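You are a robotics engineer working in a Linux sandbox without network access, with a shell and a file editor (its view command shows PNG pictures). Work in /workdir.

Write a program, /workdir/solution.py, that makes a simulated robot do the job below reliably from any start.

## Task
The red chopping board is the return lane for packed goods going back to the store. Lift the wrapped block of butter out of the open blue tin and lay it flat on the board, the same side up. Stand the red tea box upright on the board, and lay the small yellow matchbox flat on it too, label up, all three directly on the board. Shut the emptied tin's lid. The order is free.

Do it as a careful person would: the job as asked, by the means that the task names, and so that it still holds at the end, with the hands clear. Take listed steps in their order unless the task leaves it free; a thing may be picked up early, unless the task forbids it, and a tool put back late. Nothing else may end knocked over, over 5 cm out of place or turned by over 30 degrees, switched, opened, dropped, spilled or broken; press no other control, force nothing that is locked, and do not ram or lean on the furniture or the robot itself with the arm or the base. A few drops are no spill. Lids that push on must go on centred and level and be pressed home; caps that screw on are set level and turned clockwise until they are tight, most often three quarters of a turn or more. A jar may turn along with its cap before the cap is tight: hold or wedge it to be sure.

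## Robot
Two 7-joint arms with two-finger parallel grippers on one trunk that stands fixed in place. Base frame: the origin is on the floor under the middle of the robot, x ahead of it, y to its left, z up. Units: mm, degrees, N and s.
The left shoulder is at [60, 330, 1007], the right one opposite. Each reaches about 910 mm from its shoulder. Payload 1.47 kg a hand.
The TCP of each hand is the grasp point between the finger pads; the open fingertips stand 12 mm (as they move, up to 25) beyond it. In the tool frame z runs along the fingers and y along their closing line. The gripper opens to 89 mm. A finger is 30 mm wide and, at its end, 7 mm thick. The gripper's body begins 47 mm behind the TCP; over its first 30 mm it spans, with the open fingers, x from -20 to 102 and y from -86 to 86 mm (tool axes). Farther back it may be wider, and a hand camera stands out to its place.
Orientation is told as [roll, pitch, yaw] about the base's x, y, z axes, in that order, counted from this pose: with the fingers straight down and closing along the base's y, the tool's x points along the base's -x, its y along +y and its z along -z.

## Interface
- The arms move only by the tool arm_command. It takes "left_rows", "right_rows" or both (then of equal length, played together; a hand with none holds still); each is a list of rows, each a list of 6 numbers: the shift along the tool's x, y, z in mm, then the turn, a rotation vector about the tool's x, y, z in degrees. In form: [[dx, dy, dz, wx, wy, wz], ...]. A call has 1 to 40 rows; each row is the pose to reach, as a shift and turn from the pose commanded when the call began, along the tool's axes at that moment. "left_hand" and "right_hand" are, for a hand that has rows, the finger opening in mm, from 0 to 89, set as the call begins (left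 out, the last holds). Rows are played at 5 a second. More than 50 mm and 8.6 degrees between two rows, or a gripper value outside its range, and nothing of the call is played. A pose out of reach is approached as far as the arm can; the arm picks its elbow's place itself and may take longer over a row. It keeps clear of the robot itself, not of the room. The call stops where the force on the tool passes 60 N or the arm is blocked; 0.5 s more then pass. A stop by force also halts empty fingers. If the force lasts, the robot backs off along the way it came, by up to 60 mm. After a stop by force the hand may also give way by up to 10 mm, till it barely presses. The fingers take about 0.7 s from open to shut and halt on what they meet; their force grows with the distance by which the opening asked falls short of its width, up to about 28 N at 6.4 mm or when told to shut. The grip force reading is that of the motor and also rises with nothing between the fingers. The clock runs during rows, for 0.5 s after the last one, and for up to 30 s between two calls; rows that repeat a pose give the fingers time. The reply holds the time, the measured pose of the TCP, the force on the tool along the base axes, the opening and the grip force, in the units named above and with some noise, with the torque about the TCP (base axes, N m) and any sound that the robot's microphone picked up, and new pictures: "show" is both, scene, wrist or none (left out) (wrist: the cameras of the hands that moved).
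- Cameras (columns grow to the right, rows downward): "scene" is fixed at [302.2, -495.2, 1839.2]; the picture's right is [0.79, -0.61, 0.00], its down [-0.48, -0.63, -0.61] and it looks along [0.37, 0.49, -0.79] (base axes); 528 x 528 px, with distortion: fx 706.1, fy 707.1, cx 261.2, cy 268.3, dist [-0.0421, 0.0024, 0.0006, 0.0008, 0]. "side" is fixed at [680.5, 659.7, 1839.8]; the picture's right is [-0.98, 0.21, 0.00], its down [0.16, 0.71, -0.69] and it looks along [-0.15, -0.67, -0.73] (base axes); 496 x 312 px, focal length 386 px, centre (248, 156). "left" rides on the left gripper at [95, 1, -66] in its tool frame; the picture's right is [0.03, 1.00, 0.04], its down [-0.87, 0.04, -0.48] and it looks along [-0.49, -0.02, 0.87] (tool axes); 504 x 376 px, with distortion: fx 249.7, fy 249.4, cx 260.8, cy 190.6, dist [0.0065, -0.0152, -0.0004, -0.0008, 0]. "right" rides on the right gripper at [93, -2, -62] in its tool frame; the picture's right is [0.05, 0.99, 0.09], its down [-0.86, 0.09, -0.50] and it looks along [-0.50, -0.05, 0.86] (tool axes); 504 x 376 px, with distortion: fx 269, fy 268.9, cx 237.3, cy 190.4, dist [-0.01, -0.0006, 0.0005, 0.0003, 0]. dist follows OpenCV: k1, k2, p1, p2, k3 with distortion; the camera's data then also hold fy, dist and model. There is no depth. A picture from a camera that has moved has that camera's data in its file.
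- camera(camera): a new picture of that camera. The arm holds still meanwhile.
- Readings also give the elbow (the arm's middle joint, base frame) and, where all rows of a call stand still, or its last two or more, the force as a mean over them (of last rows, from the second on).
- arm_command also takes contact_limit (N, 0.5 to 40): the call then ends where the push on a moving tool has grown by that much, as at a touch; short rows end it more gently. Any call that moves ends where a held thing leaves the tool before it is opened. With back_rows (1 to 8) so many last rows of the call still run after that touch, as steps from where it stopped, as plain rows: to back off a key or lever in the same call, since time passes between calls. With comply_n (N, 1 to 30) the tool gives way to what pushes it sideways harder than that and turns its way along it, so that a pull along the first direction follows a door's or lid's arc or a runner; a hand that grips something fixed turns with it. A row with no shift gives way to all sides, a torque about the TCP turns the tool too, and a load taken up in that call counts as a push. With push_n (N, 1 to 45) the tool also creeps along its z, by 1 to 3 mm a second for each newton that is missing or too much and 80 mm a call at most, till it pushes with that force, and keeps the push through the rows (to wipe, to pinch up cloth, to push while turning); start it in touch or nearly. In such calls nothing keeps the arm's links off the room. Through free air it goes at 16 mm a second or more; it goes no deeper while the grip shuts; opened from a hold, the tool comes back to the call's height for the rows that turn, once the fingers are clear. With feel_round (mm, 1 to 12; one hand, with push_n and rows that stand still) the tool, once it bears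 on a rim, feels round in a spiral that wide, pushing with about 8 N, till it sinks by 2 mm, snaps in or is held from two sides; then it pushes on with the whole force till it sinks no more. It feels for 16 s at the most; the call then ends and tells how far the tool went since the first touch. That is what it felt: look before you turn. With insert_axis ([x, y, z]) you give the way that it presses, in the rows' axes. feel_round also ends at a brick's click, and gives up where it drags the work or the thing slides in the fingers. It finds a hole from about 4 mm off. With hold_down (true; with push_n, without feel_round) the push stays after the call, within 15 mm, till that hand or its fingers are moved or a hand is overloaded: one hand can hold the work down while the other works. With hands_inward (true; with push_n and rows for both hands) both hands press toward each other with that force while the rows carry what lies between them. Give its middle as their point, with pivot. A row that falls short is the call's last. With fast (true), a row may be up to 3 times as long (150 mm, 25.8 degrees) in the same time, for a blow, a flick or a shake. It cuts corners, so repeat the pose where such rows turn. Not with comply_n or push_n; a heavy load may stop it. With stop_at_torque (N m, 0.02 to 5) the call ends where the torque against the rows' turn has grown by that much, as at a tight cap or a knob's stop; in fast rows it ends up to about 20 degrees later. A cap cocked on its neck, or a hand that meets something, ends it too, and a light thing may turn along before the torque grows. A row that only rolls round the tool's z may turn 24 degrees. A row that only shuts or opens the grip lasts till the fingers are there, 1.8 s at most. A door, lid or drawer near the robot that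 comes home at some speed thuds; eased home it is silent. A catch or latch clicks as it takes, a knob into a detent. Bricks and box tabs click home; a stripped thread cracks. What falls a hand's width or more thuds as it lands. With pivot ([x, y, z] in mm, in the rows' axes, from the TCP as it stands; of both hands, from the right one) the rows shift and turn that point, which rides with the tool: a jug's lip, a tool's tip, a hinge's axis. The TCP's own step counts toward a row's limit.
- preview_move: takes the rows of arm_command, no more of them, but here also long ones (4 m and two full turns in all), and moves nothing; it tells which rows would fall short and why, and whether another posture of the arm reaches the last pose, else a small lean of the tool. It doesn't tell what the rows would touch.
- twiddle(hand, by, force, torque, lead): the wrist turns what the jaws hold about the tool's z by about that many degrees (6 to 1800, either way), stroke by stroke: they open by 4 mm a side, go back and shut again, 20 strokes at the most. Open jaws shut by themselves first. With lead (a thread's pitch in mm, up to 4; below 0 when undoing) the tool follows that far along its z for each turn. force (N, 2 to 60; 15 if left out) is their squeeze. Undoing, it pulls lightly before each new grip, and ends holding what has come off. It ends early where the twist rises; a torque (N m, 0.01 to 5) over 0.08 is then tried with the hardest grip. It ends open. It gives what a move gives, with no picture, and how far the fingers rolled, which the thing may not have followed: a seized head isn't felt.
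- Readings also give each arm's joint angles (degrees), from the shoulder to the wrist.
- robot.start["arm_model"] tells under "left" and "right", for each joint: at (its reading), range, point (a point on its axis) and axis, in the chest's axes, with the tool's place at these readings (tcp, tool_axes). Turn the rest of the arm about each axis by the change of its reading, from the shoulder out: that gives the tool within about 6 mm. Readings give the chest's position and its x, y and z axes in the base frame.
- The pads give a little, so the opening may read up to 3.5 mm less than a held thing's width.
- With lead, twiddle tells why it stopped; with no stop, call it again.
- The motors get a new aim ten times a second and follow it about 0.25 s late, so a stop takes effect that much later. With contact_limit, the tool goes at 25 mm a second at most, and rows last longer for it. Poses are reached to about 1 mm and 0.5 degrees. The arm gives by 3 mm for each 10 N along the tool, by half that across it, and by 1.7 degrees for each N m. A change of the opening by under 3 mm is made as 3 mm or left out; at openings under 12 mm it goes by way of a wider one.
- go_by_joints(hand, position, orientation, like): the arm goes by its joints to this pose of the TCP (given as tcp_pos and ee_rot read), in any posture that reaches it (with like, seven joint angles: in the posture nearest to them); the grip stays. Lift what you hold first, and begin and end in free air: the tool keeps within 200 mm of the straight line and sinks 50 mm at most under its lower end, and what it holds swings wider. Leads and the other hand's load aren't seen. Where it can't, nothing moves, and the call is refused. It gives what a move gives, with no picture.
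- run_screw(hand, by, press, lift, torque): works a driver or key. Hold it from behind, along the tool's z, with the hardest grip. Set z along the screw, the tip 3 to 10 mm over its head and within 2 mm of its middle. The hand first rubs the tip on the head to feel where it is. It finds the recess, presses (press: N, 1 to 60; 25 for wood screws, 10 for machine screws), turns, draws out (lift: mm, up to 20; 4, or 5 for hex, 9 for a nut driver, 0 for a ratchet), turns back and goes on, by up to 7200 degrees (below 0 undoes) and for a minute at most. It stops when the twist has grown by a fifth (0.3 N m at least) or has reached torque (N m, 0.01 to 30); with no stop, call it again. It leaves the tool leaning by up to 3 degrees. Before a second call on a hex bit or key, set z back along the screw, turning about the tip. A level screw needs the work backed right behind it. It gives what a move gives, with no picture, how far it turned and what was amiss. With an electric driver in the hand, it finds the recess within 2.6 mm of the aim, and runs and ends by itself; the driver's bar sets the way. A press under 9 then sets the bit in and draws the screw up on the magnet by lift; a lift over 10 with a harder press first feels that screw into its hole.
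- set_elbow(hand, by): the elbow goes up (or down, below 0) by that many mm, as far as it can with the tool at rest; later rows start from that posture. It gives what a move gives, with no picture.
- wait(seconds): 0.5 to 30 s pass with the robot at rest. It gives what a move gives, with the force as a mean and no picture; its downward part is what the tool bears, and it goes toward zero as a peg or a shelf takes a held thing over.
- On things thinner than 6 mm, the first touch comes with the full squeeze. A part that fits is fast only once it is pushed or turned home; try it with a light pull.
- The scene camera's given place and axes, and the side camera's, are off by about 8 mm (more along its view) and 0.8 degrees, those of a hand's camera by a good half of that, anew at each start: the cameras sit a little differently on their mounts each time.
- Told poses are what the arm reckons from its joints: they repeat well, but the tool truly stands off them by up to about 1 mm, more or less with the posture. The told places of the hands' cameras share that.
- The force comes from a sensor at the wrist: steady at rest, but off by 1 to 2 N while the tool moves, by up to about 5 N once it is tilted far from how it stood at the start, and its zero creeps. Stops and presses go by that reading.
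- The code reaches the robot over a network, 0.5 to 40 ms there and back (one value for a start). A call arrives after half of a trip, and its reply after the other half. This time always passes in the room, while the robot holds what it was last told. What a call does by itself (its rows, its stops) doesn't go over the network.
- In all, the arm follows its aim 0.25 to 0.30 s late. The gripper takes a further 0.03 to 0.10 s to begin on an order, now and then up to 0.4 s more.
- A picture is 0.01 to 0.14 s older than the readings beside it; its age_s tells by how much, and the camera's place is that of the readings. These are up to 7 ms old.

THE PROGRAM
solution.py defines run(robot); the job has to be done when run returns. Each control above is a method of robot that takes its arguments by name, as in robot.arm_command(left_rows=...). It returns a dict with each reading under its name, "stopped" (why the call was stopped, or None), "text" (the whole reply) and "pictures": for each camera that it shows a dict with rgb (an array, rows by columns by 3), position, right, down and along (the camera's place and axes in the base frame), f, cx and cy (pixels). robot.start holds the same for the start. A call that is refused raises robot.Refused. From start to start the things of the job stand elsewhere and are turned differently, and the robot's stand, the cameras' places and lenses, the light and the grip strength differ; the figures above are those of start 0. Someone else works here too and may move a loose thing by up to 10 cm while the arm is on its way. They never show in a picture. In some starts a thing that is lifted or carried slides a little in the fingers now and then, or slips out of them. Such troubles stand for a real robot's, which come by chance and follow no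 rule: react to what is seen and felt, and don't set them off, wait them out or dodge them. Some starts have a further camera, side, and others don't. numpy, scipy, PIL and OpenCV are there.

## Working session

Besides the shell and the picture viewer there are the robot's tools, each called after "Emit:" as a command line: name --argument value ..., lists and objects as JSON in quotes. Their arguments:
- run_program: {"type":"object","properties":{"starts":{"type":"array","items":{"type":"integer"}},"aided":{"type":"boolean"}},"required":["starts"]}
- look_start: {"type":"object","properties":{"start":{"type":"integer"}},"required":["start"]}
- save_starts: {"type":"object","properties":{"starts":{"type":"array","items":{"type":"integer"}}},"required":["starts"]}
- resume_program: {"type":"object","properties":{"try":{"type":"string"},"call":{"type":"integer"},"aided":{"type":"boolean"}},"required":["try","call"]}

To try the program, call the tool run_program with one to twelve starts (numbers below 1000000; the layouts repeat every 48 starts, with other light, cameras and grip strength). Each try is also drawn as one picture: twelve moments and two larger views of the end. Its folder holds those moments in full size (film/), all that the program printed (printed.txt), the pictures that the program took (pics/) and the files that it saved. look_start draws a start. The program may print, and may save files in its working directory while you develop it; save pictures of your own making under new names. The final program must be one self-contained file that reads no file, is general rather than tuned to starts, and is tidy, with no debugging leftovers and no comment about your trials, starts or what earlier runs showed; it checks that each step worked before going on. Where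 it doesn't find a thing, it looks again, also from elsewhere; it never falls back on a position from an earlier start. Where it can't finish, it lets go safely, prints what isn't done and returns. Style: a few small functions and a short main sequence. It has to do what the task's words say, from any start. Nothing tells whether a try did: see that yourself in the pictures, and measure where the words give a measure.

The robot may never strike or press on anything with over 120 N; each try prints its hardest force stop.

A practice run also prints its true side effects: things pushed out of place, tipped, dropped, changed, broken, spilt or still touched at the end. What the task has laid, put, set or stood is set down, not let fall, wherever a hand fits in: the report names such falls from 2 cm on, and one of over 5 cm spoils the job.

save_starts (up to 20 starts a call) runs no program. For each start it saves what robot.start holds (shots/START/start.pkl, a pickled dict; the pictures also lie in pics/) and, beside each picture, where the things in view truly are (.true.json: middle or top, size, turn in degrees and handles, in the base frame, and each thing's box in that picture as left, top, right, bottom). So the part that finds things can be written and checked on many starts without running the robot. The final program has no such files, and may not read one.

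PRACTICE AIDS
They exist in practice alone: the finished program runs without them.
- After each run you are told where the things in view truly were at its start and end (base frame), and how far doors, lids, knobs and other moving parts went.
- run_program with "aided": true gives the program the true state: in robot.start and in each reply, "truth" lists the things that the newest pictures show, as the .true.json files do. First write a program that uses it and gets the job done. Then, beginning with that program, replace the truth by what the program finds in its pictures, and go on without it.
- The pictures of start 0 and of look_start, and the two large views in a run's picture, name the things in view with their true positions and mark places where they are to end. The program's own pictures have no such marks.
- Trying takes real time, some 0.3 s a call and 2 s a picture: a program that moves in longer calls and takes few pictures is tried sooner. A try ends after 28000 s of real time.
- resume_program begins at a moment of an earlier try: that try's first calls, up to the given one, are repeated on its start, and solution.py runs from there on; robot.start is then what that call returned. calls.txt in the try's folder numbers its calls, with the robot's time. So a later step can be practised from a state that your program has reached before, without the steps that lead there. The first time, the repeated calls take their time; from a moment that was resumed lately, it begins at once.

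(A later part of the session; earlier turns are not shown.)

```bash
cd /workdir && ls && wc -l src/*.py && cat src/a_geo.py src/c_arm.py
```

```text
dev
pics
runs
shots
solution.py
src
start0
  210 src/a_geo.py
  177 src/b_see.py
   78 src/b_world.py
  185 src/c_arm.py
  149 src/d_carry.py
  172 src/e_tin.py
  221 src/f_butter.py
   84 src/g_main.py
 1276 total
"""Lays the butter, the tea box and the matchbox on the chopping board and shuts the tin.

Things are boxes of known size, found by fitting their outlines to pictures. A pose of a hand is
[x, y, z, roll, pitch, heading]: the heading points to the side that carries the camera, and with a
positive pitch the fingers point that way too. Units are mm, degrees and N.
"""
from contextlib import suppress
from dataclasses import dataclass, replace
from functools import lru_cache, partial
from itertools import islice, product

import cv2
import numpy as np
from scipy.spatial.transform import Rotation

SIZES = {"board": (240, 360, 12), "tin": (130, 150, 100), "lid": (134, 152, 4),
         "tea box": (140, 70, 120), "matchbox": (55, 38, 16), "butter": (100, 55, 36), "cup": (86, 86, 95)}
GOODS = {"tea box": 120, "matchbox": -5, "butter": -95}  # their places along the board, away from the tin
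SQUEEZES = {"tea box": 4, "matchbox": 3, "butter": 6}  # how far under their widths the fingers are told to close
WALL, FLOOR = 3, 4  # thickness of the tin's walls and of its bottom
SHELF = 420  # free height under the shelf
OPEN = 89
LIFT = 45  # how high things are carried
UP = np.array([0, 0, 1.0])
CORNERS = np.array(list(product((-0.5, 0.5), repeat=3)))
EDGES = np.array([(i, i + bit) for bit in (4, 2, 1) for i in range(8) if not i & bit])
rng = np.random.default_rng(0)


class Trouble(Exception):
    """A step did not go as planned."""


# ---------------------------------------------------------------- geometry

def wrap(angle, period=360):
    return (angle + period / 2) % period - period / 2


def direction(angle):
    angle = np.radians(angle)
    return np.stack([np.cos(angle), np.sin(angle), 0 * angle], -1)


def bearing(vector):
    return np.degrees(np.arctan2(vector[..., 1], vector[..., 0]))


def rotation(roll, pitch, yaw):
    angles = np.stack(np.broadcast_arrays(roll, pitch, yaw), -1).astype(float)
    turn = Rotation.from_euler("xyz", angles.reshape(-1, 3), degrees=True)
    return turn.as_matrix().reshape(angles.shape + (3,))


def tool_axes(pose):
    return rotation(-pose[..., 3], -pose[..., 4], pose[..., 5]) * [1, -1, -1]


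def make_pose(position, roll, pitch, heading):
    return np.stack(np.broadcast_arrays(*np.moveaxis(position, -1, 0), roll, pitch, heading), -1)


def shifted(pose, shift):
    return pose + np.concatenate([shift, 0 * shift], -1)


def backed(pose, distance):
    """The pose drawn back along the fingers."""
    return shifted(pose, -distance * tool_axes(pose)[..., 2])


def from_above(poses, height):
    """Ways that come straight down to the poses."""
    return np.stack([shifted(poses, UP * height), poses], -2)


def grid(*values):
    return np.array(list(product(*values)), float).T


def trace(points, spacing):
    """Points along a polyline, at most that far apart."""
    points = np.array(points, float)
    return np.concatenate([np.linspace(a, b, int(np.linalg.norm(b - a) / spacing) + 2)
                           for a, b in zip(points, points[1:])])


@dataclass
class Box:
    """A box, or an array of boxes. Pitch raises its -x end. The tin is hollow and the cup is round."""
    centre: np.ndarray
    yaw: float
    size: tuple
    pitch: float = 0
    name: str = ""

    @property
    def axes(self):
        return rotation(0, self.pitch, self.yaw)

    @property
    def top(self):
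        return self.centre[..., 2] + self.size[2] / 2

    def point(self, x, y, z=0):
        local = np.stack(np.broadcast_arrays(x, y, z), -1)
        return self.centre + (self.axes @ local[..., None])[..., 0]

    def local(self, points):
        return (points - self.centre) @ self.axes

    def pick(self, index):
        return replace(self, centre=self.centre[index], yaw=self.yaw[index])

    def corners(self):
        return self.centre[..., None, :] + (CORNERS * self.size) @ self.axes.swapaxes(-1, -2)

    def offset(self, other):
        """The greatest distance between corresponding corners."""
        return np.linalg.norm(self.corners() - other.corners(), axis=-1).max()

    def edge_points(self, count=7):
        ends = self.corners()[..., EDGES, :]
        points = np.linspace(ends[..., 0, :], ends[..., 1, :], count, axis=-2)
        return points.reshape(points.shape[:-3] + (-1, 3))

    def distance(self, points):
        x, y, z = np.moveaxis(np.abs(self.local(points)) - np.divide(self.size, 2), -1, 0)
        side = np.maximum(x, y)
        if self.name == "cup":
            side = np.hypot(x + self.size[0] / 2, y + self.size[1] / 2) - self.size[0] / 2
        if self.name == "tin":
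            side = np.maximum(side, 0.7 * (x + y) + 4)  # the corners are rounded
            side = np.abs(side + WALL / 2) - WALL / 2
        return np.maximum(side, z)


def lid_point(tin, angle, radius, above):
    """A point at that radius from the hinge and that far above the outside of the lid."""
    hinge = Box(tin.point(tin.size[0] / 2, 0, tin.size[2] / 2 + 2), tin.yaw, (0, 0, 0), angle)
    return hinge.point(-radius, 0, above + 2)


def lid_box(tin, angle):
    return Box(lid_point(tin, angle, tin.size[0] / 2, -2), tin.yaw, SIZES["lid"], angle)


def linkage(opening):
    """Angle of the finger links, and how far the fingertips stand beyond the TCP."""
    swing = np.arcsin((opening / 2 - 9) / 55)
    return swing, 55 * np.cos(swing) - 30


@lru_cache(None)
def hand_shape(opening):
    """Points on the edges of the fingers, palm, camera and wrist, in tool axes."""
    swing, tip = linkage(opening)
    y = opening / 2
    knuckle = (7, 35 + 54 * np.sin(swing + 0.41), 54 * np.cos(swing + 0.41) - 91)
    both_sides = [
        trace([(15, 13, -76), (15.5, y, tip - 45), (15.5, y, tip), (0, y, tip), (0, y + 7, tip),
               (15.5, y + 7, tip), (15.5, y + 7, tip - 8), (15.5, y + 13.3, tip - 8), (0, y + 13.3, tip - 8)], 5),
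        trace([(15.5, y + 13.3, tip - 8), (15.5, y + 13.3, tip - 40), (13, y + 33, tip - 58), knuckle, (7, 45, -97)], 5),
        trace([(20, 0, -47), (20, 50, -47), (0, 50, -47)], 6),
        trace([(20, 50, -47), (28, 50, -100)], 6),
        trace([(45, 0, -150), (45, 0, -290), (32, 32, -290), (32, 32, -150), (0, 45, -150),
               (0, 45, -290)], 50)]
    one_side = [trace([(35, 14, -100), (66, 16, -72), (90, 16, -59), (108, 16, -85), (35, 14, -125)], 9),
                trace([(-33, 15, -78), (-57, 15, -78), (-57, 15, -115)], 15)]
    half = np.concatenate(both_sides + [part * [-1, 1, 1] for part in both_sides] + one_side)
    return np.unique(np.concatenate([half, half * [1, -1, 1]]), axis=0)


def clearance(poses, shape, obstacles):
    """For each pose, the least distance from a shape in tool axes to the obstacles."""
    points = poses[..., None, :3] + shape @ tool_axes(poses).swapaxes(-1, -2)
    return np.min([box.distance(points).min(-1) for box in obstacles], axis=0)


def is_clear(ways, shape, obstacles, margin):
    """For each way (an array of poses), whether the shape keeps that margin at all its poses."""
    clear = np.ones(len(ways), bool)
    for points in (shape[::11], shape):
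        left = np.flatnonzero(clear)
        for first in range(0, len(left), 50):
            batch = left[first:first + 50]
            clear[batch] = clearance(ways[batch], points, obstacles).min(1) > margin
    return clear


def tips_at(point, roll, pitch, heading, opening):
    """The pose that puts the point midway between the fingertips there."""
    return backed(make_pose(point, roll, pitch, heading), linkage(opening)[1])


def carried(poses, box, goals):
    """The poses that stand to the goals as the given ones stand to the box."""
    position = goals.point(*np.moveaxis(box.local(poses[..., :3]), -1, 0))
    return make_pose(position, poses[..., 3], poses[..., 4], poses[..., 5] + goals.yaw - box.yaw)


def room(boxes, obstacles):
    points = boxes.edge_points()
    return np.min([box.distance(points).min(-1) for box in obstacles], axis=0)


def inset(boxes, frame):
    """How far the boxes lie within the sides of the frame."""
    return (np.divide(frame.size, 2) - abs(frame.local(boxes.corners())))[..., :2].min((-1, -2))



# ---------------------------------------------------------------- arms

def steps(way, speed=35):
    """One pose for each row along the waypoints. Going down is slow, to keep any knock soft."""
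    poses = []
    for a, b in zip(way, way[1:]):
        count = max(np.linalg.norm((b - a)[:3]) / speed, (a[2] - b[2]) / 9, abs(b - a)[3:].sum() / 7)
        poses.extend(np.linspace(a, b, int(count) + 2)[1:])
    return np.array(poses)


class Arm:
    def __init__(self, world, name):
        self.world, self.robot, self.name = world, world.robot, name
        self.side = 1 if name == "left" else -1
        self.shoulder = np.array([60, 330 * self.side, 1007])
        self.opening = OPEN
        self.load = None  # points on the held thing, in tool axes
        self.finger_views, self.camera_shift = [], np.zeros(3)

    def read(self, key):
        return np.array(self.world.readings[f"{self.name}_{key}"])

    @property
    def pose(self):
        """The measured pose, its heading counted the way the last joint is wound."""
        pose = np.r_[self.read("tcp_pos"), self.read("ee_rot") + [0, 0, 180]]
        wound = bearing(self.wrist(pose)) + self.side * self.read("joint angles")[6]
        pose[5] = wound + wrap(pose[5] - wound)
        return pose

    def wrist(self, poses):
        return backed(poses, 247)[..., :3] - self.shoulder

    def unwound(self, ways):
        """The same ways with headings that begin within the range of the last joint."""
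        first = ways[..., :1, :]
        twist = first[..., 5] - bearing(self.wrist(first))
        return ways + (wrap(twist) - twist)[..., None] * np.eye(6)[5]

    def slack(self, poses):
        """How far (mm or degrees) the poses lie within the arm's limits."""
        wrist = self.wrist(poses)
        along = (wrist * tool_axes(poses)[..., 2]).sum(-1)
        across = np.sqrt((wrist ** 2).sum(-1) - along ** 2) - 76
        return np.min([642 - np.hypot(along, across), np.hypot(wrist[..., 0], wrist[..., 1]) - 150,
                       wrist[..., 0] - 30, 178 - abs(poses[..., 5] - bearing(wrist))], axis=0)

    def clear_ways(self, ways, opening, obstacles, margin, cost=0):
        """Yields cost, index and poses of the ways that are in reach and clear, the cheapest first."""
        ways = self.unwound(ways)
        slack = self.slack(ways).min(1)
        cost = cost - np.minimum(slack, 30)
        order = np.flatnonzero(slack > 0)[np.argsort(cost[slack > 0])]
        for batch in np.array_split(order, len(order) // 100 + 1):
            for index in batch[is_clear(ways[batch], hand_shape(opening), obstacles, margin)]:
                if is_clear(steps(ways[index], 10)[None], hand_shape(opening), obstacles, margin):
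                    yield cost[index], index, ways[index]

    def best_way(self, *arguments):
        for found in self.clear_ways(*arguments):
            return found
        raise Trouble(f"the {self.name} hand has no room or reach")

    def command(self, poses, **options):
        here = self.pose
        axes = tool_axes(here)
        turns = Rotation.from_matrix(axes.T @ tool_axes(poses)).as_rotvec(degrees=True)
        options[f"{self.name}_rows"] = np.c_[(poses[:, :3] - here[:3]) @ axes, turns].tolist()
        self.world.readings = self.robot.arm_command(**options)
        self.world.clicked |= "click" in str(self.world.readings.get("heard"))
        return self.world.readings["stopped"]

    def move(self, *way, speed=35):
        """Goes through the waypoints, and raises Trouble if the hand does not get there."""
        poses = steps([self.pose, *way], speed)
        for first in range(0, len(poses), 24):
            part = poses[first:first + 24]
            stopped = self.command(part)
            miss = self.pose - part[-1]
            if stopped or np.linalg.norm(miss[:3]) > 10 or abs(wrap(miss[3:])).max() > 5:
                raise Trouble(stopped or f"the {self.name} hand did not reach its pose")

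    def feel(self, goal, limit=3):
        """Goes straight to the goal but stops at a touch. Returns the distance that was left."""
        for _ in range(6):
            here = self.pose
            poses = steps([here, goal], 5)
            stopped = self.command(poses[:40], contact_limit=limit)
            if np.linalg.norm((self.pose - here)[:3]) < 1.5 if stopped else len(poses) <= 40:
                break
        return np.linalg.norm((self.pose - goal)[:3])

    def grip(self, opening):
        if opening != self.opening:
            self.opening = opening
            self.command(np.array([self.pose] * 5), **{f"{self.name}_hand": opening})

    def grip_force(self):
        """The force of the grip once it has settled."""
        forces = [self.read("gripper_force")]
        while len(forces) < 3 or np.ptp(forces[-3:]) > 2 and len(forces) < 9:
            self.world.readings = self.robot.wait(seconds=0.7)
            forces.append(self.read("gripper_force"))
        return np.mean(forces[-3:])

    def raise_elbow(self):
        """Keeps the forearm off the counter."""
        lack = self.shoulder[2] + 250 - self.read("elbow")[2]
        if lack > 75:
            with suppress(self.robot.Refused):
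                self.world.readings = self.robot.set_elbow(hand=self.name, by=float(lack))

    def rise(self, height):
        self.move(shifted(self.pose, UP * height), speed=15)

    def retreat(self, length):
        """Goes straight up or back along the fingers, whichever leaves more room."""
        ways = np.linspace(self.pose, [shifted(self.pose, UP * length), backed(self.pose, length)], 8, axis=1)
        space = clearance(ways, hand_shape(self.opening), self.world.obstacles()).clip(max=10)
        self.move(ways[space.sum(1).argmax(), -1], speed=15)

    def travel(self, goal, obstacles, opening=None):
        """Goes to the goal by the shortest of many ways that is in reach and clear of the obstacles."""
        start, goal = ends = np.r_[[self.pose], self.unwound(goal[None])]
        shape = hand_shape(self.opening)
        shape = shape if self.load is None else np.r_[shape, self.load]
        obstacles = obstacles + [arm.body() for arm in self.world.arms if arm is not self]
        margins = np.minimum((20, 8), clearance(ends, shape, obstacles).min() - 1)
        slack = min(0, self.slack(ends).min() - 1)
        detour = rng.uniform(0, 0.5, (600, 2, 1)) * (ends[::-1] - ends)
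        detour[..., :3] += rng.uniform([-220, -180, 0], [60, 180, 260], (600, 2, 3))
        detour[::2, :, 2] = 0
        vias = ends + np.linspace(0, 1, 600)[:, None, None] * detour
        floor = self.world.counter + 190 * (self.load is None and np.linalg.norm((goal - start)[:2]) > 120)
        vias[::3, :, 2] = np.maximum(vias[::3, :, 2], floor)
        ways = np.array([[start, *pair, goal] for pair in vias])
        lengths = np.linalg.norm(np.diff(ways[..., :3], axis=1) * [1, 1, 4], axis=2).sum(1)
        for margin, way in product(margins, ways[np.lexsort((lengths, vias[..., 2].min(1) < floor))]):
            poses = steps(way, 15)
            if self.slack(poses).min() > slack and is_clear(poses[None], shape, obstacles, margin):
                self.move(*way[1:], speed=35 if self.load is None else 20)
                self.raise_elbow()
                return self.grip(self.opening if opening is None else opening)
        raise Trouble(f"no clear way for the {self.name} hand")

    def park(self):
        goal = np.array([430, 350 * self.side, 1240, 0, 45, -15 * self.side])
        if np.linalg.norm(self.pose - goal) > 10:
            self.travel(goal, self.world.obstacles(), OPEN)

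    def take_over(self):
        """Sends the other hand out of the way."""
        for arm in self.world.arms:
            if arm is not self:
                arm.park()

    def body(self):
        """A box round the hand, for the other arm to keep clear of."""
        pose = self.pose
        return Box(pose[:3] + tool_axes(pose) @ [25, 0, -135], pose[5], (170, 180, 330), -pose[4])

    def look(self):
        picture = self.world.picture(self.name)
        if self.opening == OPEN and len(self.finger_views) < 5:
            self.finger_views.append((View(picture), self.pose))
            self.camera_shift = camera_shift(self.finger_views)
        return View(picture, self)

    def spot(self, name):
        """Finds a thing with the hand's camera. Returns how far it is from where it was expected."""
        return self.world.locate(name, [self.look()])


def best_arm(world, ways, obstacles, margin, cost):
    """The arm that has the cheapest clear way with open fingers, and that way. The other arm makes room."""
    options = [(price, arm, way) for arm in world.arms
               for price, _, way in islice(arm.clear_ways(ways, OPEN, obstacles, margin, cost), 1)]
    if not options:
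        raise Trouble("no hand has room or reach")
    _, arm, way = min(options, key=lambda option: option[0] + np.linalg.norm(option[1].wrist(option[2][0])) / 20)
    arm.take_over()
    return arm, way
```

```bash
cd /workdir && cat src/d_carry.py src/g_main.py; cat dev/aided.sh dev/x8.py dev/gg.py dev/mv.py
```

```text
# ---------------------------------------------------------------- carrying

def span(box, heading):
    """The width of a box between the fingers of a hand with that heading."""
    return box.size[int(abs(wrap(heading - box.yaw, 180)) < 45)]


def loose(box, heading):
    """An opening that passes round the box."""
    return min(span(box, heading) + 22, OPEN)


def lane(world, name):
    """Where along the board a thing belongs."""
    return -GOODS[name] * np.sign(world.things["board"].local(world.things["tin"].centre)[1])


def free_spots(world, name, halt_cost):
    """Places for a thing and their costs: on the board, or before it as a halt on the way there."""
    board, size = world.things["board"], SIZES[name]
    x, y, turn = grid(range(-190, 51, 15), range(-240, 241, 15), range(0, 360, 15))
    spots = Box(board.point(x, y, (size[2] - board.size[2]) / 2), board.yaw + turn, size)
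    margin = inset(spots, board)
    on_board = margin > 18
    beside = (x < -80) & (room(spots, [board]) > 15)
    spots.centre[on_board, 2] += board.size[2]
    space = room(spots, world.obstacles(name, "counter", "board"))
    astray = abs(y - lane(world, name))
    remote = 2 * (x - 20).clip(0) + 0.3 * (abs(y) - 150).clip(0)
    cost = remote + np.where(on_board, astray + 0.2 * abs(x + 40) + (30 - margin).clip(0), halt_cost + 0.1 * astray)
    usable = (on_board | beside) & (space > 25)
    return spots.pick(usable), (cost - 0.5 * np.minimum(space, 90))[usable]


def set_down_way(world, arm, name, hold, spots, costs):
    """Cost, place and way for setting down the thing, when it is held at that pose."""
    poses = carried(hold, world.things[name], spots)
    aslant = abs(np.sin(np.radians(poses[:, 5] - bearing(spots.centre - arm.shoulder))))
    ways = np.stack([shifted(poses, UP * (LIFT - 12)), poses, backed(poses, 75)], 1)
    opening, obstacles = loose(world.things[name], hold[5]), world.obstacles(name, "counter", "board")
    cost, index, way = arm.best_way(ways, opening, obstacles, 11, costs + 15 * aslant)
    return cost, spots.pick(index), way


def grasps(world, name, along, margin):
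    """Yields cost, arm and way for taking a thing, that share of its length off its middle."""
    box, obstacles = world.things[name], world.obstacles(name, "counter", "board")
    pitch = np.array([0, 15, 30, 45])
    half, (cos, sin, _) = box.size[2] / 2, direction(pitch).T
    height = np.maximum(half - 42 * cos + 15.5 * sin, (3 if name == "matchbox" else 14) + 15.5 * sin - half)
    for arm, heading in product(world.arms, box.yaw + np.arange(0, 360, 90 if name == "matchbox" else 180)):
        tips = box.point(0, 0, height) + (10 * sin[:, None] + along * span(box, heading + 90)) * direction(heading)
        holds = tips_at(tips, 0, pitch, heading, span(box, heading))
        ways = np.stack([backed(holds, 72 + half / 2), holds, shifted(holds, UP * LIFT)], 1)
        space = clearance(holds, hand_shape(OPEN), obstacles).clip(max=12)
        costs = abs(pitch - 20) / 2 + 3 * span(box, heading) - 8 * space
        for cost, _, way in arm.clear_ways(ways, loose(box, heading), obstacles, margin, costs):
            yield cost, arm, way


def choose_grasp(world, name, halt_cost):
    """The arm and the way to take a thing that lead to the best place for it."""
    spots, options = free_spots(world, name, halt_cost), []
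    for margin, along in product((6, 2), (0, -0.2, 0.2, -0.35, 0.35)):
        for cost, arm, way in grasps(world, name, along, margin):
            with suppress(Trouble):
                options.append((cost + set_down_way(world, arm, name, way[1], *spots)[0], arm, way))
        if options:
            return min(options, key=lambda option: option[0])[1:]
    raise Trouble(f"no hand has room or reach to carry the {name}")


def close_on(world, arm, name):
    """Closes the fingers on a thing, which lines it up with them. If it is soft or was lost, they close tighter."""
    box, pose = world.things[name], arm.pose
    width = span(box, pose[5])
    for extra in (0, 2, 3, 4):
        if extra:
            arm.grip(width + 6)
        arm.grip(width - SQUEEZES[name] - extra)
        if (force := arm.grip_force()) > 7.5 + 2 * world.lost[name] - extra:
            break
    axes = tool_axes(pose)
    centre = box.centre - axes[:, 1] * ((box.centre - pose[:3]) @ axes[:, 1])
    world.things[name] = Box(centre, box.yaw + wrap(pose[5] - box.yaw, 90), box.size)
    world.set_down.discard(name)
    world.lost[name] += 1
    arm.load = (world.things[name].edge_points() - pose[:3]) @ axes
    if arm.read("grip_width") > width + 8 or force < 2:
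        raise Trouble(f"the fingers did not close on the {name}")


def lift(world, arm, name, height):
    """Lifts the thing that lies between the fingers. Returns the pose of the hold."""
    hold = arm.pose
    close_on(world, arm, name)
    arm.rise(height)
    if arm.read("gripper_force") < 1:
        raise Trouble(f"the {name} did not come along")
    return hold


def pick_up(world, name, halt_cost):
    """Takes a thing from the counter or the board. Returns the arm and the pose of its hold."""
    for _ in range(4):
        arm, way = choose_grasp(world, name, halt_cost)
        box = world.things[name]
        arm.take_over()
        arm.travel(way[0], world.obstacles(), OPEN)
        if arm.spot(name) < 25:
            way = carried(way, box, world.things[name])
            arm.move(way[0])
            arm.grip(loose(world.things[name], way[0, 5]))
            if arm.feel(way[1]) < 4 and arm.spot(name) < 15:
                return arm, lift(world, arm, name, LIFT)
            arm.move(way[0], speed=15)
            arm.spot(name)
    raise Trouble(f"the fingers did not get round the {name}")


def put_down(world, arm, name, hold, halt_cost):
    """Sets the held thing down until it touches, lets go and looks where it stands."""
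    _, spot, way = set_down_way(world, arm, name, hold, *free_spots(world, name, halt_cost))
    arm.travel(way[0], world.obstacles(name))
    if arm.feel(shifted(way[1], -20 * UP)) < 2:
        raise Trouble(f"the {name} did not touch down")
    arm.load = None
    arm.grip(loose(spot, way[1, 5]))
    world.things[name] = spot
    world.set_down.add(name)
    world.lost[name] -= 1
    arm.move(backed(arm.pose, 75), speed=15)
    arm.grip(OPEN)
    arm.spot(name)


def on_board(world, name):
    return name in world.set_down and inset(world.things[name], world.things["board"]) > 5


def bring_to_board(world, name):
    for halt_cost in (500 if name == "butter" else 70, 500, 500):  # soft butter is handled as little as possible
        if not on_board(world, name):
            arm, hold = lift_butter(world) if name == "butter" and butter_in_tin(world) else pick_up(world, name, halt_cost)
            put_down(world, arm, name, hold, halt_cost)
    if not on_board(world, name):
        raise Trouble(f"the {name} did not get onto the board")


# ---------------------------------------------------------------- the job

def touch_board(world):
    """Finds the height of the counter by touching the board."""
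    board = world.things["board"]
    y, turn = grid(range(-120, 121, 20), range(-60, 61, 20))
    ways = from_above(tips_at(board.point(-65, y, 6), 0, 35, board.yaw + turn, OPEN), 70)
    arm, way = best_arm(world, ways, world.obstacles("board", "counter"), 35, abs(y) / 20 + abs(turn) / 5)
    arm.travel(way[0], world.obstacles(), OPEN)
    if not 1 < arm.feel(shifted(way[1], -25 * UP), limit=4) < 55:
        raise Trouble("the hand did not find the top of the board")
    lowest = (arm.pose[2] + hand_shape(OPEN) @ tool_axes(arm.pose)[2]).min()
    world.counter = lowest - board.size[2]
    arm.rise(70)
    world.locate_all()


def clear_hands(world):
    """Sets down whatever is held, lets go and parks both hands."""
    for arm in world.arms:
        with suppress(Trouble, world.robot.Refused):
            if arm.load is not None and arm.read("gripper_force") > 1:
                arm.feel(shifted(arm.pose, (world.counter + 25 - arm.pose[2]) * UP))
            if arm.load is not None or arm.read("gripper_force") > 5 and arm.read("grip_width") > 1:
                arm.grip(min(OPEN, int(arm.read("grip_width")) + 16))
            arm.load = None
            lack = world.counter + 165 - arm.pose[2]
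            if lack > 5 or clearance(arm.pose, hand_shape(arm.opening), world.obstacles()) < 15:
                arm.retreat(np.clip(lack, 50, 100))
        with suppress(Trouble, world.robot.Refused):
            arm.park()


def attempt(world, step, *arguments):
    """Does a step; after trouble it clears the hands, looks round and tries again."""
    for _ in range(6):
        try:
            step(world, *arguments)
            return True
        except (Trouble, world.robot.Refused) as trouble:
            print(f"{step.__name__}: {trouble}")
            clear_hands(world)
            with suppress(Trouble):
                world.survey()
    return False


def carrying_order(world):
    """The tall tea box goes first, unless it would then stand nearer to the matchbox than it does now."""
    board, tea_box, matchbox = (world.things[name] for name in ("board", "tea box", "matchbox"))
    later = board.point(-40, lane(world, "tea box"))
    now, then = np.linalg.norm(([tea_box.centre, later] - matchbox.centre)[:, :2], axis=1)
    return ["matchbox", "tea box", "butter"] if then < min(now, 200) else ["tea box", "matchbox", "butter"]


def left_undone(world):
    undone = [f"the {name} is not on the board" for name in GOODS if not on_board(world, name)]
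    if world.lid_limit:
        undone.append("the lid is not shut")
    if world.tin_home and np.linalg.norm(world.things["tin"].centre - world.tin_home.centre) > 40:
        undone.append("the tin is not back in its place")
    return undone


def run(robot):
    world = World(robot)
    if not (attempt(world, World.survey) and attempt(world, touch_board)):
        print("Nothing is done: the things were not found.")
        return
    for _ in range(2):
        for name in carrying_order(world):
            attempt(world, bring_to_board, name)
        if world.lid_limit and not butter_in_tin(world):
            attempt(world, shut_lid)
        attempt(world, push_tin_back)
        clear_hands(world)
        attempt(world, World.survey)
        clear_hands(world)
        if not left_undone(world):
            print("Done.")
            return
    print("Not done:", "; ".join(left_undone(world)))
#!/bin/bash
cd /workdir; cat src/a_geo.py src/b_see.py src/c_arm.py src/b_world.py src/d_carry.py src/e_tin.py src/f_butter.py src/g_main.py > dev/clean.py
cat dev/clean.py dev/aid.py dev/w1.py "$@" > solution.py; python -c "import ast;ast.parse(open('solution.py').read())"
def _run(robot):
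    w=World(robot); arm=min(w.arms,key=lambda a:a.pose[2]); p0=arm.pose
    def go(o,n=5,poses=None,**k):
        arm.opening=o; arm.command(np.array([p0]*n if poses is None else poses),**{arm.name+'_hand':o},**k); return '!' if w.readings['stopped'] else ''
    def test(start,o,N=10,**k):
        out=[]
        for i in range(N):
            go(start,3)
            s=go(o,**k); a=arm.read('gripper_force'); w.readings=robot.wait(seconds=1.5); b=arm.read('gripper_force')
            out.append('%s%s%.1f/%.1f'%(s,'(%.0f)'%a if abs(a-b)>1.5 else '',arm.read('grip_width'),b))
        print(start,o,*out,flush=True)
    test(68,52,4); test(68,50,3); test(68,52,2); test(68,49,3); test(68,52,2); test(68,48,3); test(68,52,2); test(68,49,2); go(68)
import pickle,sys
d,h,a,b=sys.argv[1:5]; M=[m for m in pickle.load(open(f'/workdir/runs/{d}/moves.pkl','rb')) if int(a)<=m[0]<=int(b)]; z=None
for k,r in M:
    w,f,p=r[h+'_grip_width'],r[h+'_gripper_force'],r[h+'_tcp_pos'][2]
    if w>56.5 and f<0.6: print('.',end=''); continue
    if z is None or abs(p-z)>3: print(' [%d z%.0f p%.0f fz%.1f]'%(k,p,r[h+'_ee_rot'][1],r[h+'_ft_force'][2]),end='')
    z=p; print(' %.1f/%.1f%s'%(w,f,'!' if r['stopped'] else ''),end='')
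print()
import pickle,numpy as np,sys
np.set_printoptions(precision=1,suppress=True,linewidth=220)
d,h,a,b=sys.argv[1:5]
for k,r in pickle.load(open(f'/workdir/runs/{d}/moves.pkl','rb')):
    if int(a)<=k<=int(b): print(k,'%.1f'%r['time_s'],*[np.array(r[f'{h}_{x}']) for x in('tcp_pos','ee_rot','ft_force','grip_width','gripper_force')],(r.get('stopped') or '')[28:70],r.get('heard') or '')
```

```bash
cd /workdir && cat src/b_see.py src/b_world.py
```

```text
# ---------------------------------------------------------------- seeing
# A colour is (lightness, red against green, green against blue), all three as logarithms.

COLOURS = {"board": ((3.9, 0.45, -0.3), (6, 1.3, 0.3)), "tea box": ((4.3, 0.45, -0.25), (6, 1.4, 0.6)),
           "tin": ((0, -0.8, -0.6), (6, -0.05, -0.05)), "matchbox": ((4.1, -0.15, 0.45), (6, 0.4, 1.6)),
           "butter": ((4.1, -0.2, 0.12), (6, 0.5, 0.65)), "finger": ((0, -0.2, -0.15), (4.9, 0.2, 0.2))}
OUTLINES = {"tea box": (132, 65, 120), "butter": (98, 54, 36), "matchbox": (55, 38, 1)}  # what shows of them
SURE = {"board": 0.45, "tin": 0.5, "tea box": 0.55, "matchbox": 0.75, "butter": 0.65}  # least scores
BLURS = (10, 5, 2.5, 1)


class View:
    """A picture without its distortion. Given the arm, it corrects the camera's place and hides the fingers."""

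    def __init__(self, picture, arm=None):
        self.focus, self.position, self.exact = picture["f"], np.array(picture["position"], float), bool(arm)
        lens = np.array([[self.focus, 0, picture["cx"]], [0, picture.get("fy", self.focus), picture["cy"]], UP])
        self.matrix = lens @ [picture["right"], picture["down"], picture["along"]]
        rgb = cv2.undistort(np.float32(picture["rgb"]) + 8, lens, np.array(picture.get("dist", [0.0] * 5)))
        hidden = np.uint8(rgb.min(-1) < 7)
        if arm:
            pose, shape = arm.pose, hand_shape(arm.opening)
            self.position += tool_axes(pose) @ arm.camera_shift
            for side in (1, -1):
                finger = shape[(side * shape[:, 1] > 0) & (shape[:, 2] > -70) & (abs(shape[:, 0]) < 16)]
                pixels = self.project(pose[:3] + finger @ tool_axes(pose).T)
                cv2.fillConvexPoly(hidden, cv2.convexHull(np.int32(np.c_[pixels.real, pixels.imag])), 1)
        self.layers = {}
        for blur in BLURS:
            red, green, blue = cv2.split(np.log(cv2.GaussianBlur(rgb, (0, 0), blur).clip(8)))
            self.layers[blur] = cv2.merge([np.maximum(red, blue), red - green, green - blue])
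            self.layers[blur][cv2.dilate(hidden, np.ones((7, 7))) > 0] = np.nan

    def project(self, points):
        """Pixels as complex numbers."""
        u, v, depth = np.moveaxis((points - self.position) @ self.matrix.T, -1, 0)
        return (u + 1j * v) / np.maximum(depth, 1)

    def colour(self, pixels, blur):
        pixels = pixels.astype(np.complex64)
        return cv2.remap(self.layers[blur], pixels.real, pixels.imag, cv2.INTER_LINEAR, borderValue=[np.nan] * 3)

    def spots(self, name, height):
        """The points at that height that show the thing's colour."""
        v, u = np.nonzero(likeness(self.layers[2.5], name) > 0.7)
        rays = np.c_[u, v, np.ones(len(u))] @ np.linalg.inv(self.matrix).T
        return self.position + rays * (height - self.position[2]) / np.minimum(rays[:, 2:], -1e-6)

    def support(self, boxes, name, blur, edges=True, unseen=0.7):
        """From 0 to 1, how well the outlines of the boxes follow borders with the thing's colour inside."""
        eye = ((self.position - boxes.centre)[:, None] @ boxes.axes) * CORNERS[EDGES].sum(1)
        outline = edges & ((eye > np.divide(boxes.size, 2)).sum(-1) == 1)
        pixels = self.project(boxes.edge_points(5 + int(14 / blur))).reshape(*outline.shape, -1)[outline]
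        owner, pieces = np.nonzero(outline)[0], np.diff(pixels) + 1e-6
        middles, normals = pixels[:, 1:] - pieces / 2, 1j * pieces / abs(pieces)
        normals *= (blur + 1) * np.sign(((middles - self.project(boxes.centre)[owner, None]) / normals).real)
        inside = self.colour(middles - normals, blur)
        change = (inside - self.colour(middles + normals, blur)) / [0.3, 0.2, 0.2]
        if name not in ("tin", "finger"):
            change[..., 0] = change[..., 0].clip(0)  # the other things are lighter than what they lie on
        contrast = (change ** 2).sum(-1)
        weight = np.minimum(abs(pieces), 30) * np.where(np.isnan(contrast), unseen, 1)
        alike = np.nan_to_num(likeness(inside, name) / 0.75, nan=1)
        if name == "butter":  # its pale wrapper may glare white
            alike[(inside[..., 0] > 5.5) & (abs(inside[..., 1:]).sum(-1) < 0.1)] = 1
        total, border, colour = (np.bincount(owner, np.nansum(weight * value, 1), len(eye))
                                 for value in (1, contrast / (contrast + 1), alike))
        return border / (total + 1e-6) * np.minimum(colour / (total + 1e-6), 1) ** 2


def likeness(colours, name):
    low, high = np.float32(COLOURS[name])
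    light, red, green = np.moveaxis(np.maximum(low - colours, colours - high), -1, 0)
    return np.clip(1 - np.maximum(light / 0.5, np.maximum(red, green) / 0.2), 0, 1)


def climb(score, seeds, step, blurs):
    """Improves the seeds by ever smaller random steps in ever sharper pictures. Returns the best and its score."""
    for blur in blurs:
        for shrink in (1, 0.7, 0.5, 0.3):
            noise = rng.normal(size=(len(seeds), 500 // len(seeds), len(step)))
            noise[:, 0] = 0
            trials = seeds[:, None] + noise * step * blur * shrink
            scores = score(trials.reshape(-1, len(step)), blur).reshape(len(seeds), -1)
            seeds = trials[np.arange(len(seeds)), scores.argmax(1)]
        seeds = seeds[np.argsort(-scores.max(1))[:int(2 * blur)]]
    return seeds[0], scores.max()


def camera_shift(shots):
    """How far a hand camera sits from its told place, from views of the open fingers and the hand's poses."""
    def score(shifts, blur):
        return sum(view.support(Box(pose[:3] + ([0, y, -8] - shifts) @ tool_axes(pose).T, pose[5], (30, 7, 40), -pose[4]),
                                "finger", blur) for view, pose in shots for y in (-48, 48))

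    return climb(score, rng.normal(0, 4, (30, 3)), np.full(3, 0.5), BLURS[1:])[0]


def resting(world, name, places):
    """Boxes at the places (x, y, yaw), on the counter or on what lies there."""
    centre = np.insert(places[..., :2], 2, world.counter + SIZES[name][2] / 2, -1)
    if name in GOODS:
        for under, height in ((world.things["board"], SIZES["board"][2]), (world.things["tin"], FLOOR)):
            centre[..., 2] += height * (2 * abs(under.local(centre)) < under.size)[..., :2].all(-1)
    return Box(centre, places[..., 2], SIZES[name], name=name)


def match(world, view, name, places, blur):
    """Scores for places (x, y, yaw, angle of the lid) of a thing, a little higher where it was seen last."""
    boxes = resting(world, name, places)
    if name == "tin":
        angle = places[:, 3].clip(0, world.lid_limit)
        lid = view.support(lid_box(boxes, angle), name, blur, CORNERS[EDGES[:, 0], 0] < 0, 0.01)
        boxes.centre[angle < 5, 2] += 5
        score = 0.6 * view.support(boxes, name, blur) + np.where(angle < 45, 0.25, 0.4) * lid
    else:
        size = OUTLINES.get(name, boxes.size)
        score = view.support(Box(boxes.point(0, 0, (boxes.size[2] - size[2]) / 2), boxes.yaw, size), name, blur)
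    if name in world.things:
        known = world.things[name]
        change = np.c_[(boxes.centre - known.centre)[:, :2], wrap(boxes.yaw - known.yaw, 180)] / [25, 25, 15]
        score += 0.3 / (1 + (change ** 2).sum(1))
    return score


def likely_spots(world, view, name):
    """Points with the thing's colour that lie in the work area and do not belong to a larger thing."""
    spots = view.spots(name, world.counter + SIZES[name][2])
    spots = spots[(spots[:, 0] > 0) & (np.hypot(spots[:, 0], abs(spots[:, 1]) - 330) < 950)]
    if "board" in world.things:
        spots = spots[(abs(world.things["board"].local(spots) + [130, 0, 0]) < [300, 550, 200]).all(1)]
    if name in ("matchbox", "butter"):
        for other in world.things.keys() & {"tin", "tea box", "cup"}:
            spots = spots[world.things[other].distance(np.linspace(spots, view.position, 50)[:20]).min(0) > 5]
    if name == "butter" and not world.butter_lifted:
        spots = spots[abs(world.things["tin"].local(spots)).max(1) < 80]
    return spots


def fit(world, view, name):
    """The place where the thing fits best into a view, and its score."""
    spots, size, score = likely_spots(world, view, name), SIZES[name], partial(match, world, view, name)
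    if len(spots) == 0:
        return np.zeros(4), 0
    pixel = np.median(np.linalg.norm(spots - view.position, axis=1)) / view.focus
    blurs = [blur for blur in BLURS if blur <= max(size[1] / pixel / 10, 2.5)]
    seeds = np.c_[rng.choice(spots, 5000)[:, :2], rng.uniform((-90, -30), (90, 105), (5000, 2))]
    seeds[:, 2] += bearing(seeds)
    if name in world.things:
        seeds[:300, :3] = rng.normal([*world.things[name].centre[:2], world.things[name].yaw], [6, 6, 3], (300, 3))
    seeds = seeds[np.argsort(-score(seeds, blurs[0]))[:800]]
    distinct = np.unique(np.round(seeds / [size[1] / 3, size[1] / 3, 30, 90]), axis=0, return_index=True)[1]
    return climb(score, seeds[np.sort(distinct)[:30]], pixel * np.array([0.8, 0.8, 100 / max(size), 1.5]), blurs)


def consensus(world, views, name):
    """The place on which the views agree most, taken from an exact view if there is one, and its score."""
    places, scores = map(np.array, zip(*(fit(world, view, name) for view in views)))
    votes = (scores - 0.3).clip(0) * [1 if view.exact else 0.4 for view in views]
    best = np.argmax(votes + (np.linalg.norm(places[:, None, :2] - places[:, :2], axis=2) < 55) @ votes)
    return places[best], scores[best]


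def find_cup(world, views):
    """The cup that stands among the things, found by its bright rim, or None."""
    points = world.things["board"].point(*np.mgrid[-400:100:2, -550:550:2], SIZES["cup"][2] - 6)
    ring, votes = cv2.circle(np.zeros((41, 41), np.float32), (20, 20), 17, 1), 0
    for view in views:
        colour = view.colour(view.project(points), 1)
        pale = np.nan_to_num(colour[..., 0] - abs(colour[..., 1:]).sum(-1), nan=6)
        ridges = cv2.morphologyEx(pale, cv2.MORPH_TOPHAT, np.ones((9, 9))).clip(0, 0.8)
        rings = (cv2.filter2D(ridges, -1, ring / ring.sum()) - cv2.blur(ridges, (17, 17)) - 0.2).clip(0)
        votes += rings if view.exact else 0.5 * cv2.dilate(rings, np.ones((25, 25)))
    rim = points.reshape(-1, 3)[votes.argmax()]
    return resting(world, "cup", np.r_[rim[:2], 0]) if votes.max() > 0.15 else None


# ---------------------------------------------------------------- what is known of the room

class World:
    def __init__(self, robot):
        self.robot, self.readings = robot, robot.start
        self.arms = [Arm(self, "left"), Arm(self, "right")]
        self.counter = 900  # the usual height of a kitchen counter, until it has been touched
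        self.things = {"counter": Box((self.counter - 500) * UP, 0, (4000, 4000, 1000))}
        self.tin_home = None  # where the tin stood before it was touched
        self.lid_limit = 105  # how far the lid may be open
        self.clicked = False  # whether the lid's catch has been heard
        self.butter_lifted = False
        self.set_down = set()  # the goods that a hand has set down where they are
        self.lost = dict.fromkeys(GOODS, 0)  # how often they were taken but not set down
        self.views = []

    def obstacles(self, *without):
        return [box for name, box in self.things.items() if name not in without]

    def picture(self, camera):
        return self.robot.camera(camera=camera)["pictures"][camera]

    def locate(self, name, views):
        """Finds a thing in the views. Returns how far it is from where it was expected."""
        place, score = consensus(self, views, name)
        if score < SURE[name]:
            raise Trouble(f"the {name} is not to be seen")
        box = resting(self, name, place)
        expected = self.things.get(name, box)
        self.things[name] = replace(box, yaw=expected.yaw + wrap(box.yaw - expected.yaw, 180))
        if name == "tin":
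            self.things["lid"] = lid_box(box, place[3].clip(0, self.lid_limit))
        return self.things[name].offset(expected)

    def look_over(self, place):
        """Adds a view of a place (x, y, yaw) and its surroundings, from a little elsewhere each time."""
        back, turn = rng.uniform((0, -35), (380, 35), (150, 2)).T
        heading = turn + (self.things["board"].yaw if "board" in self.things else place[2])
        position = np.r_[place[:2], self.counter + 370] - back[:, None] * direction(heading)
        ways = from_above(make_pose(position, 0, 15 + back / 10, heading), 1)
        arm, way = best_arm(self, ways, self.obstacles(), 40, abs(back - 330) / 5 + abs(turn) / 3)
        arm.travel(way[0], self.obstacles(), OPEN)
        self.views.append(arm.look())

    def search(self, name):
        """Looks where the views so far suggest a thing, and then elsewhere until it is found."""
        place, _ = consensus(self, self.views, name)
        for angle in rng.permutation(range(-60, 61, 20)):
            with suppress(Trouble):
                self.look_over(place)
                return self.locate(name, self.views)
            place = np.r_[600 * direction(angle)[:2], angle]
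        raise Trouble(f"the {name} is nowhere to be seen")

    def survey(self):
        self.views = [View(self.picture(camera)) for camera in self.robot.start["pictures"]]
        for name in ("tin", "board", "tea box", "matchbox"):
            self.search(name)
        self.locate_all()

    def locate_all(self):
        for name in ("tin", "board", "tea box", "matchbox"):
            self.locate(name, self.views)
        tin, board = self.things["tin"], self.things["board"]
        if cup := find_cup(self, self.views):
            self.things["cup"] = cup
        try:
            self.locate("butter", self.views)
        except Trouble:  # the walls of the tin may hide it; it is looked for there before it is taken
            if self.things["lid"].pitch < 45:
                raise
            self.things["butter"] = resting(self, "butter", np.r_[tin.centre[:2], tin.yaw])
        foot = np.r_[(self.tin_home or tin).centre[:2], self.counter]  # the shelf begins about over the tin
        yaw = board.yaw + np.clip(wrap(bearing(board.point(-50, 0) - foot) - 90 - board.yaw, 180), -12, 12)
        self.things.setdefault("shelf", Box(foot + 300 * direction(yaw) + (SHELF + 300) * UP, yaw, (600, 2000, 600)))
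        self.things["counter"].centre[2] = self.counter - 500
```

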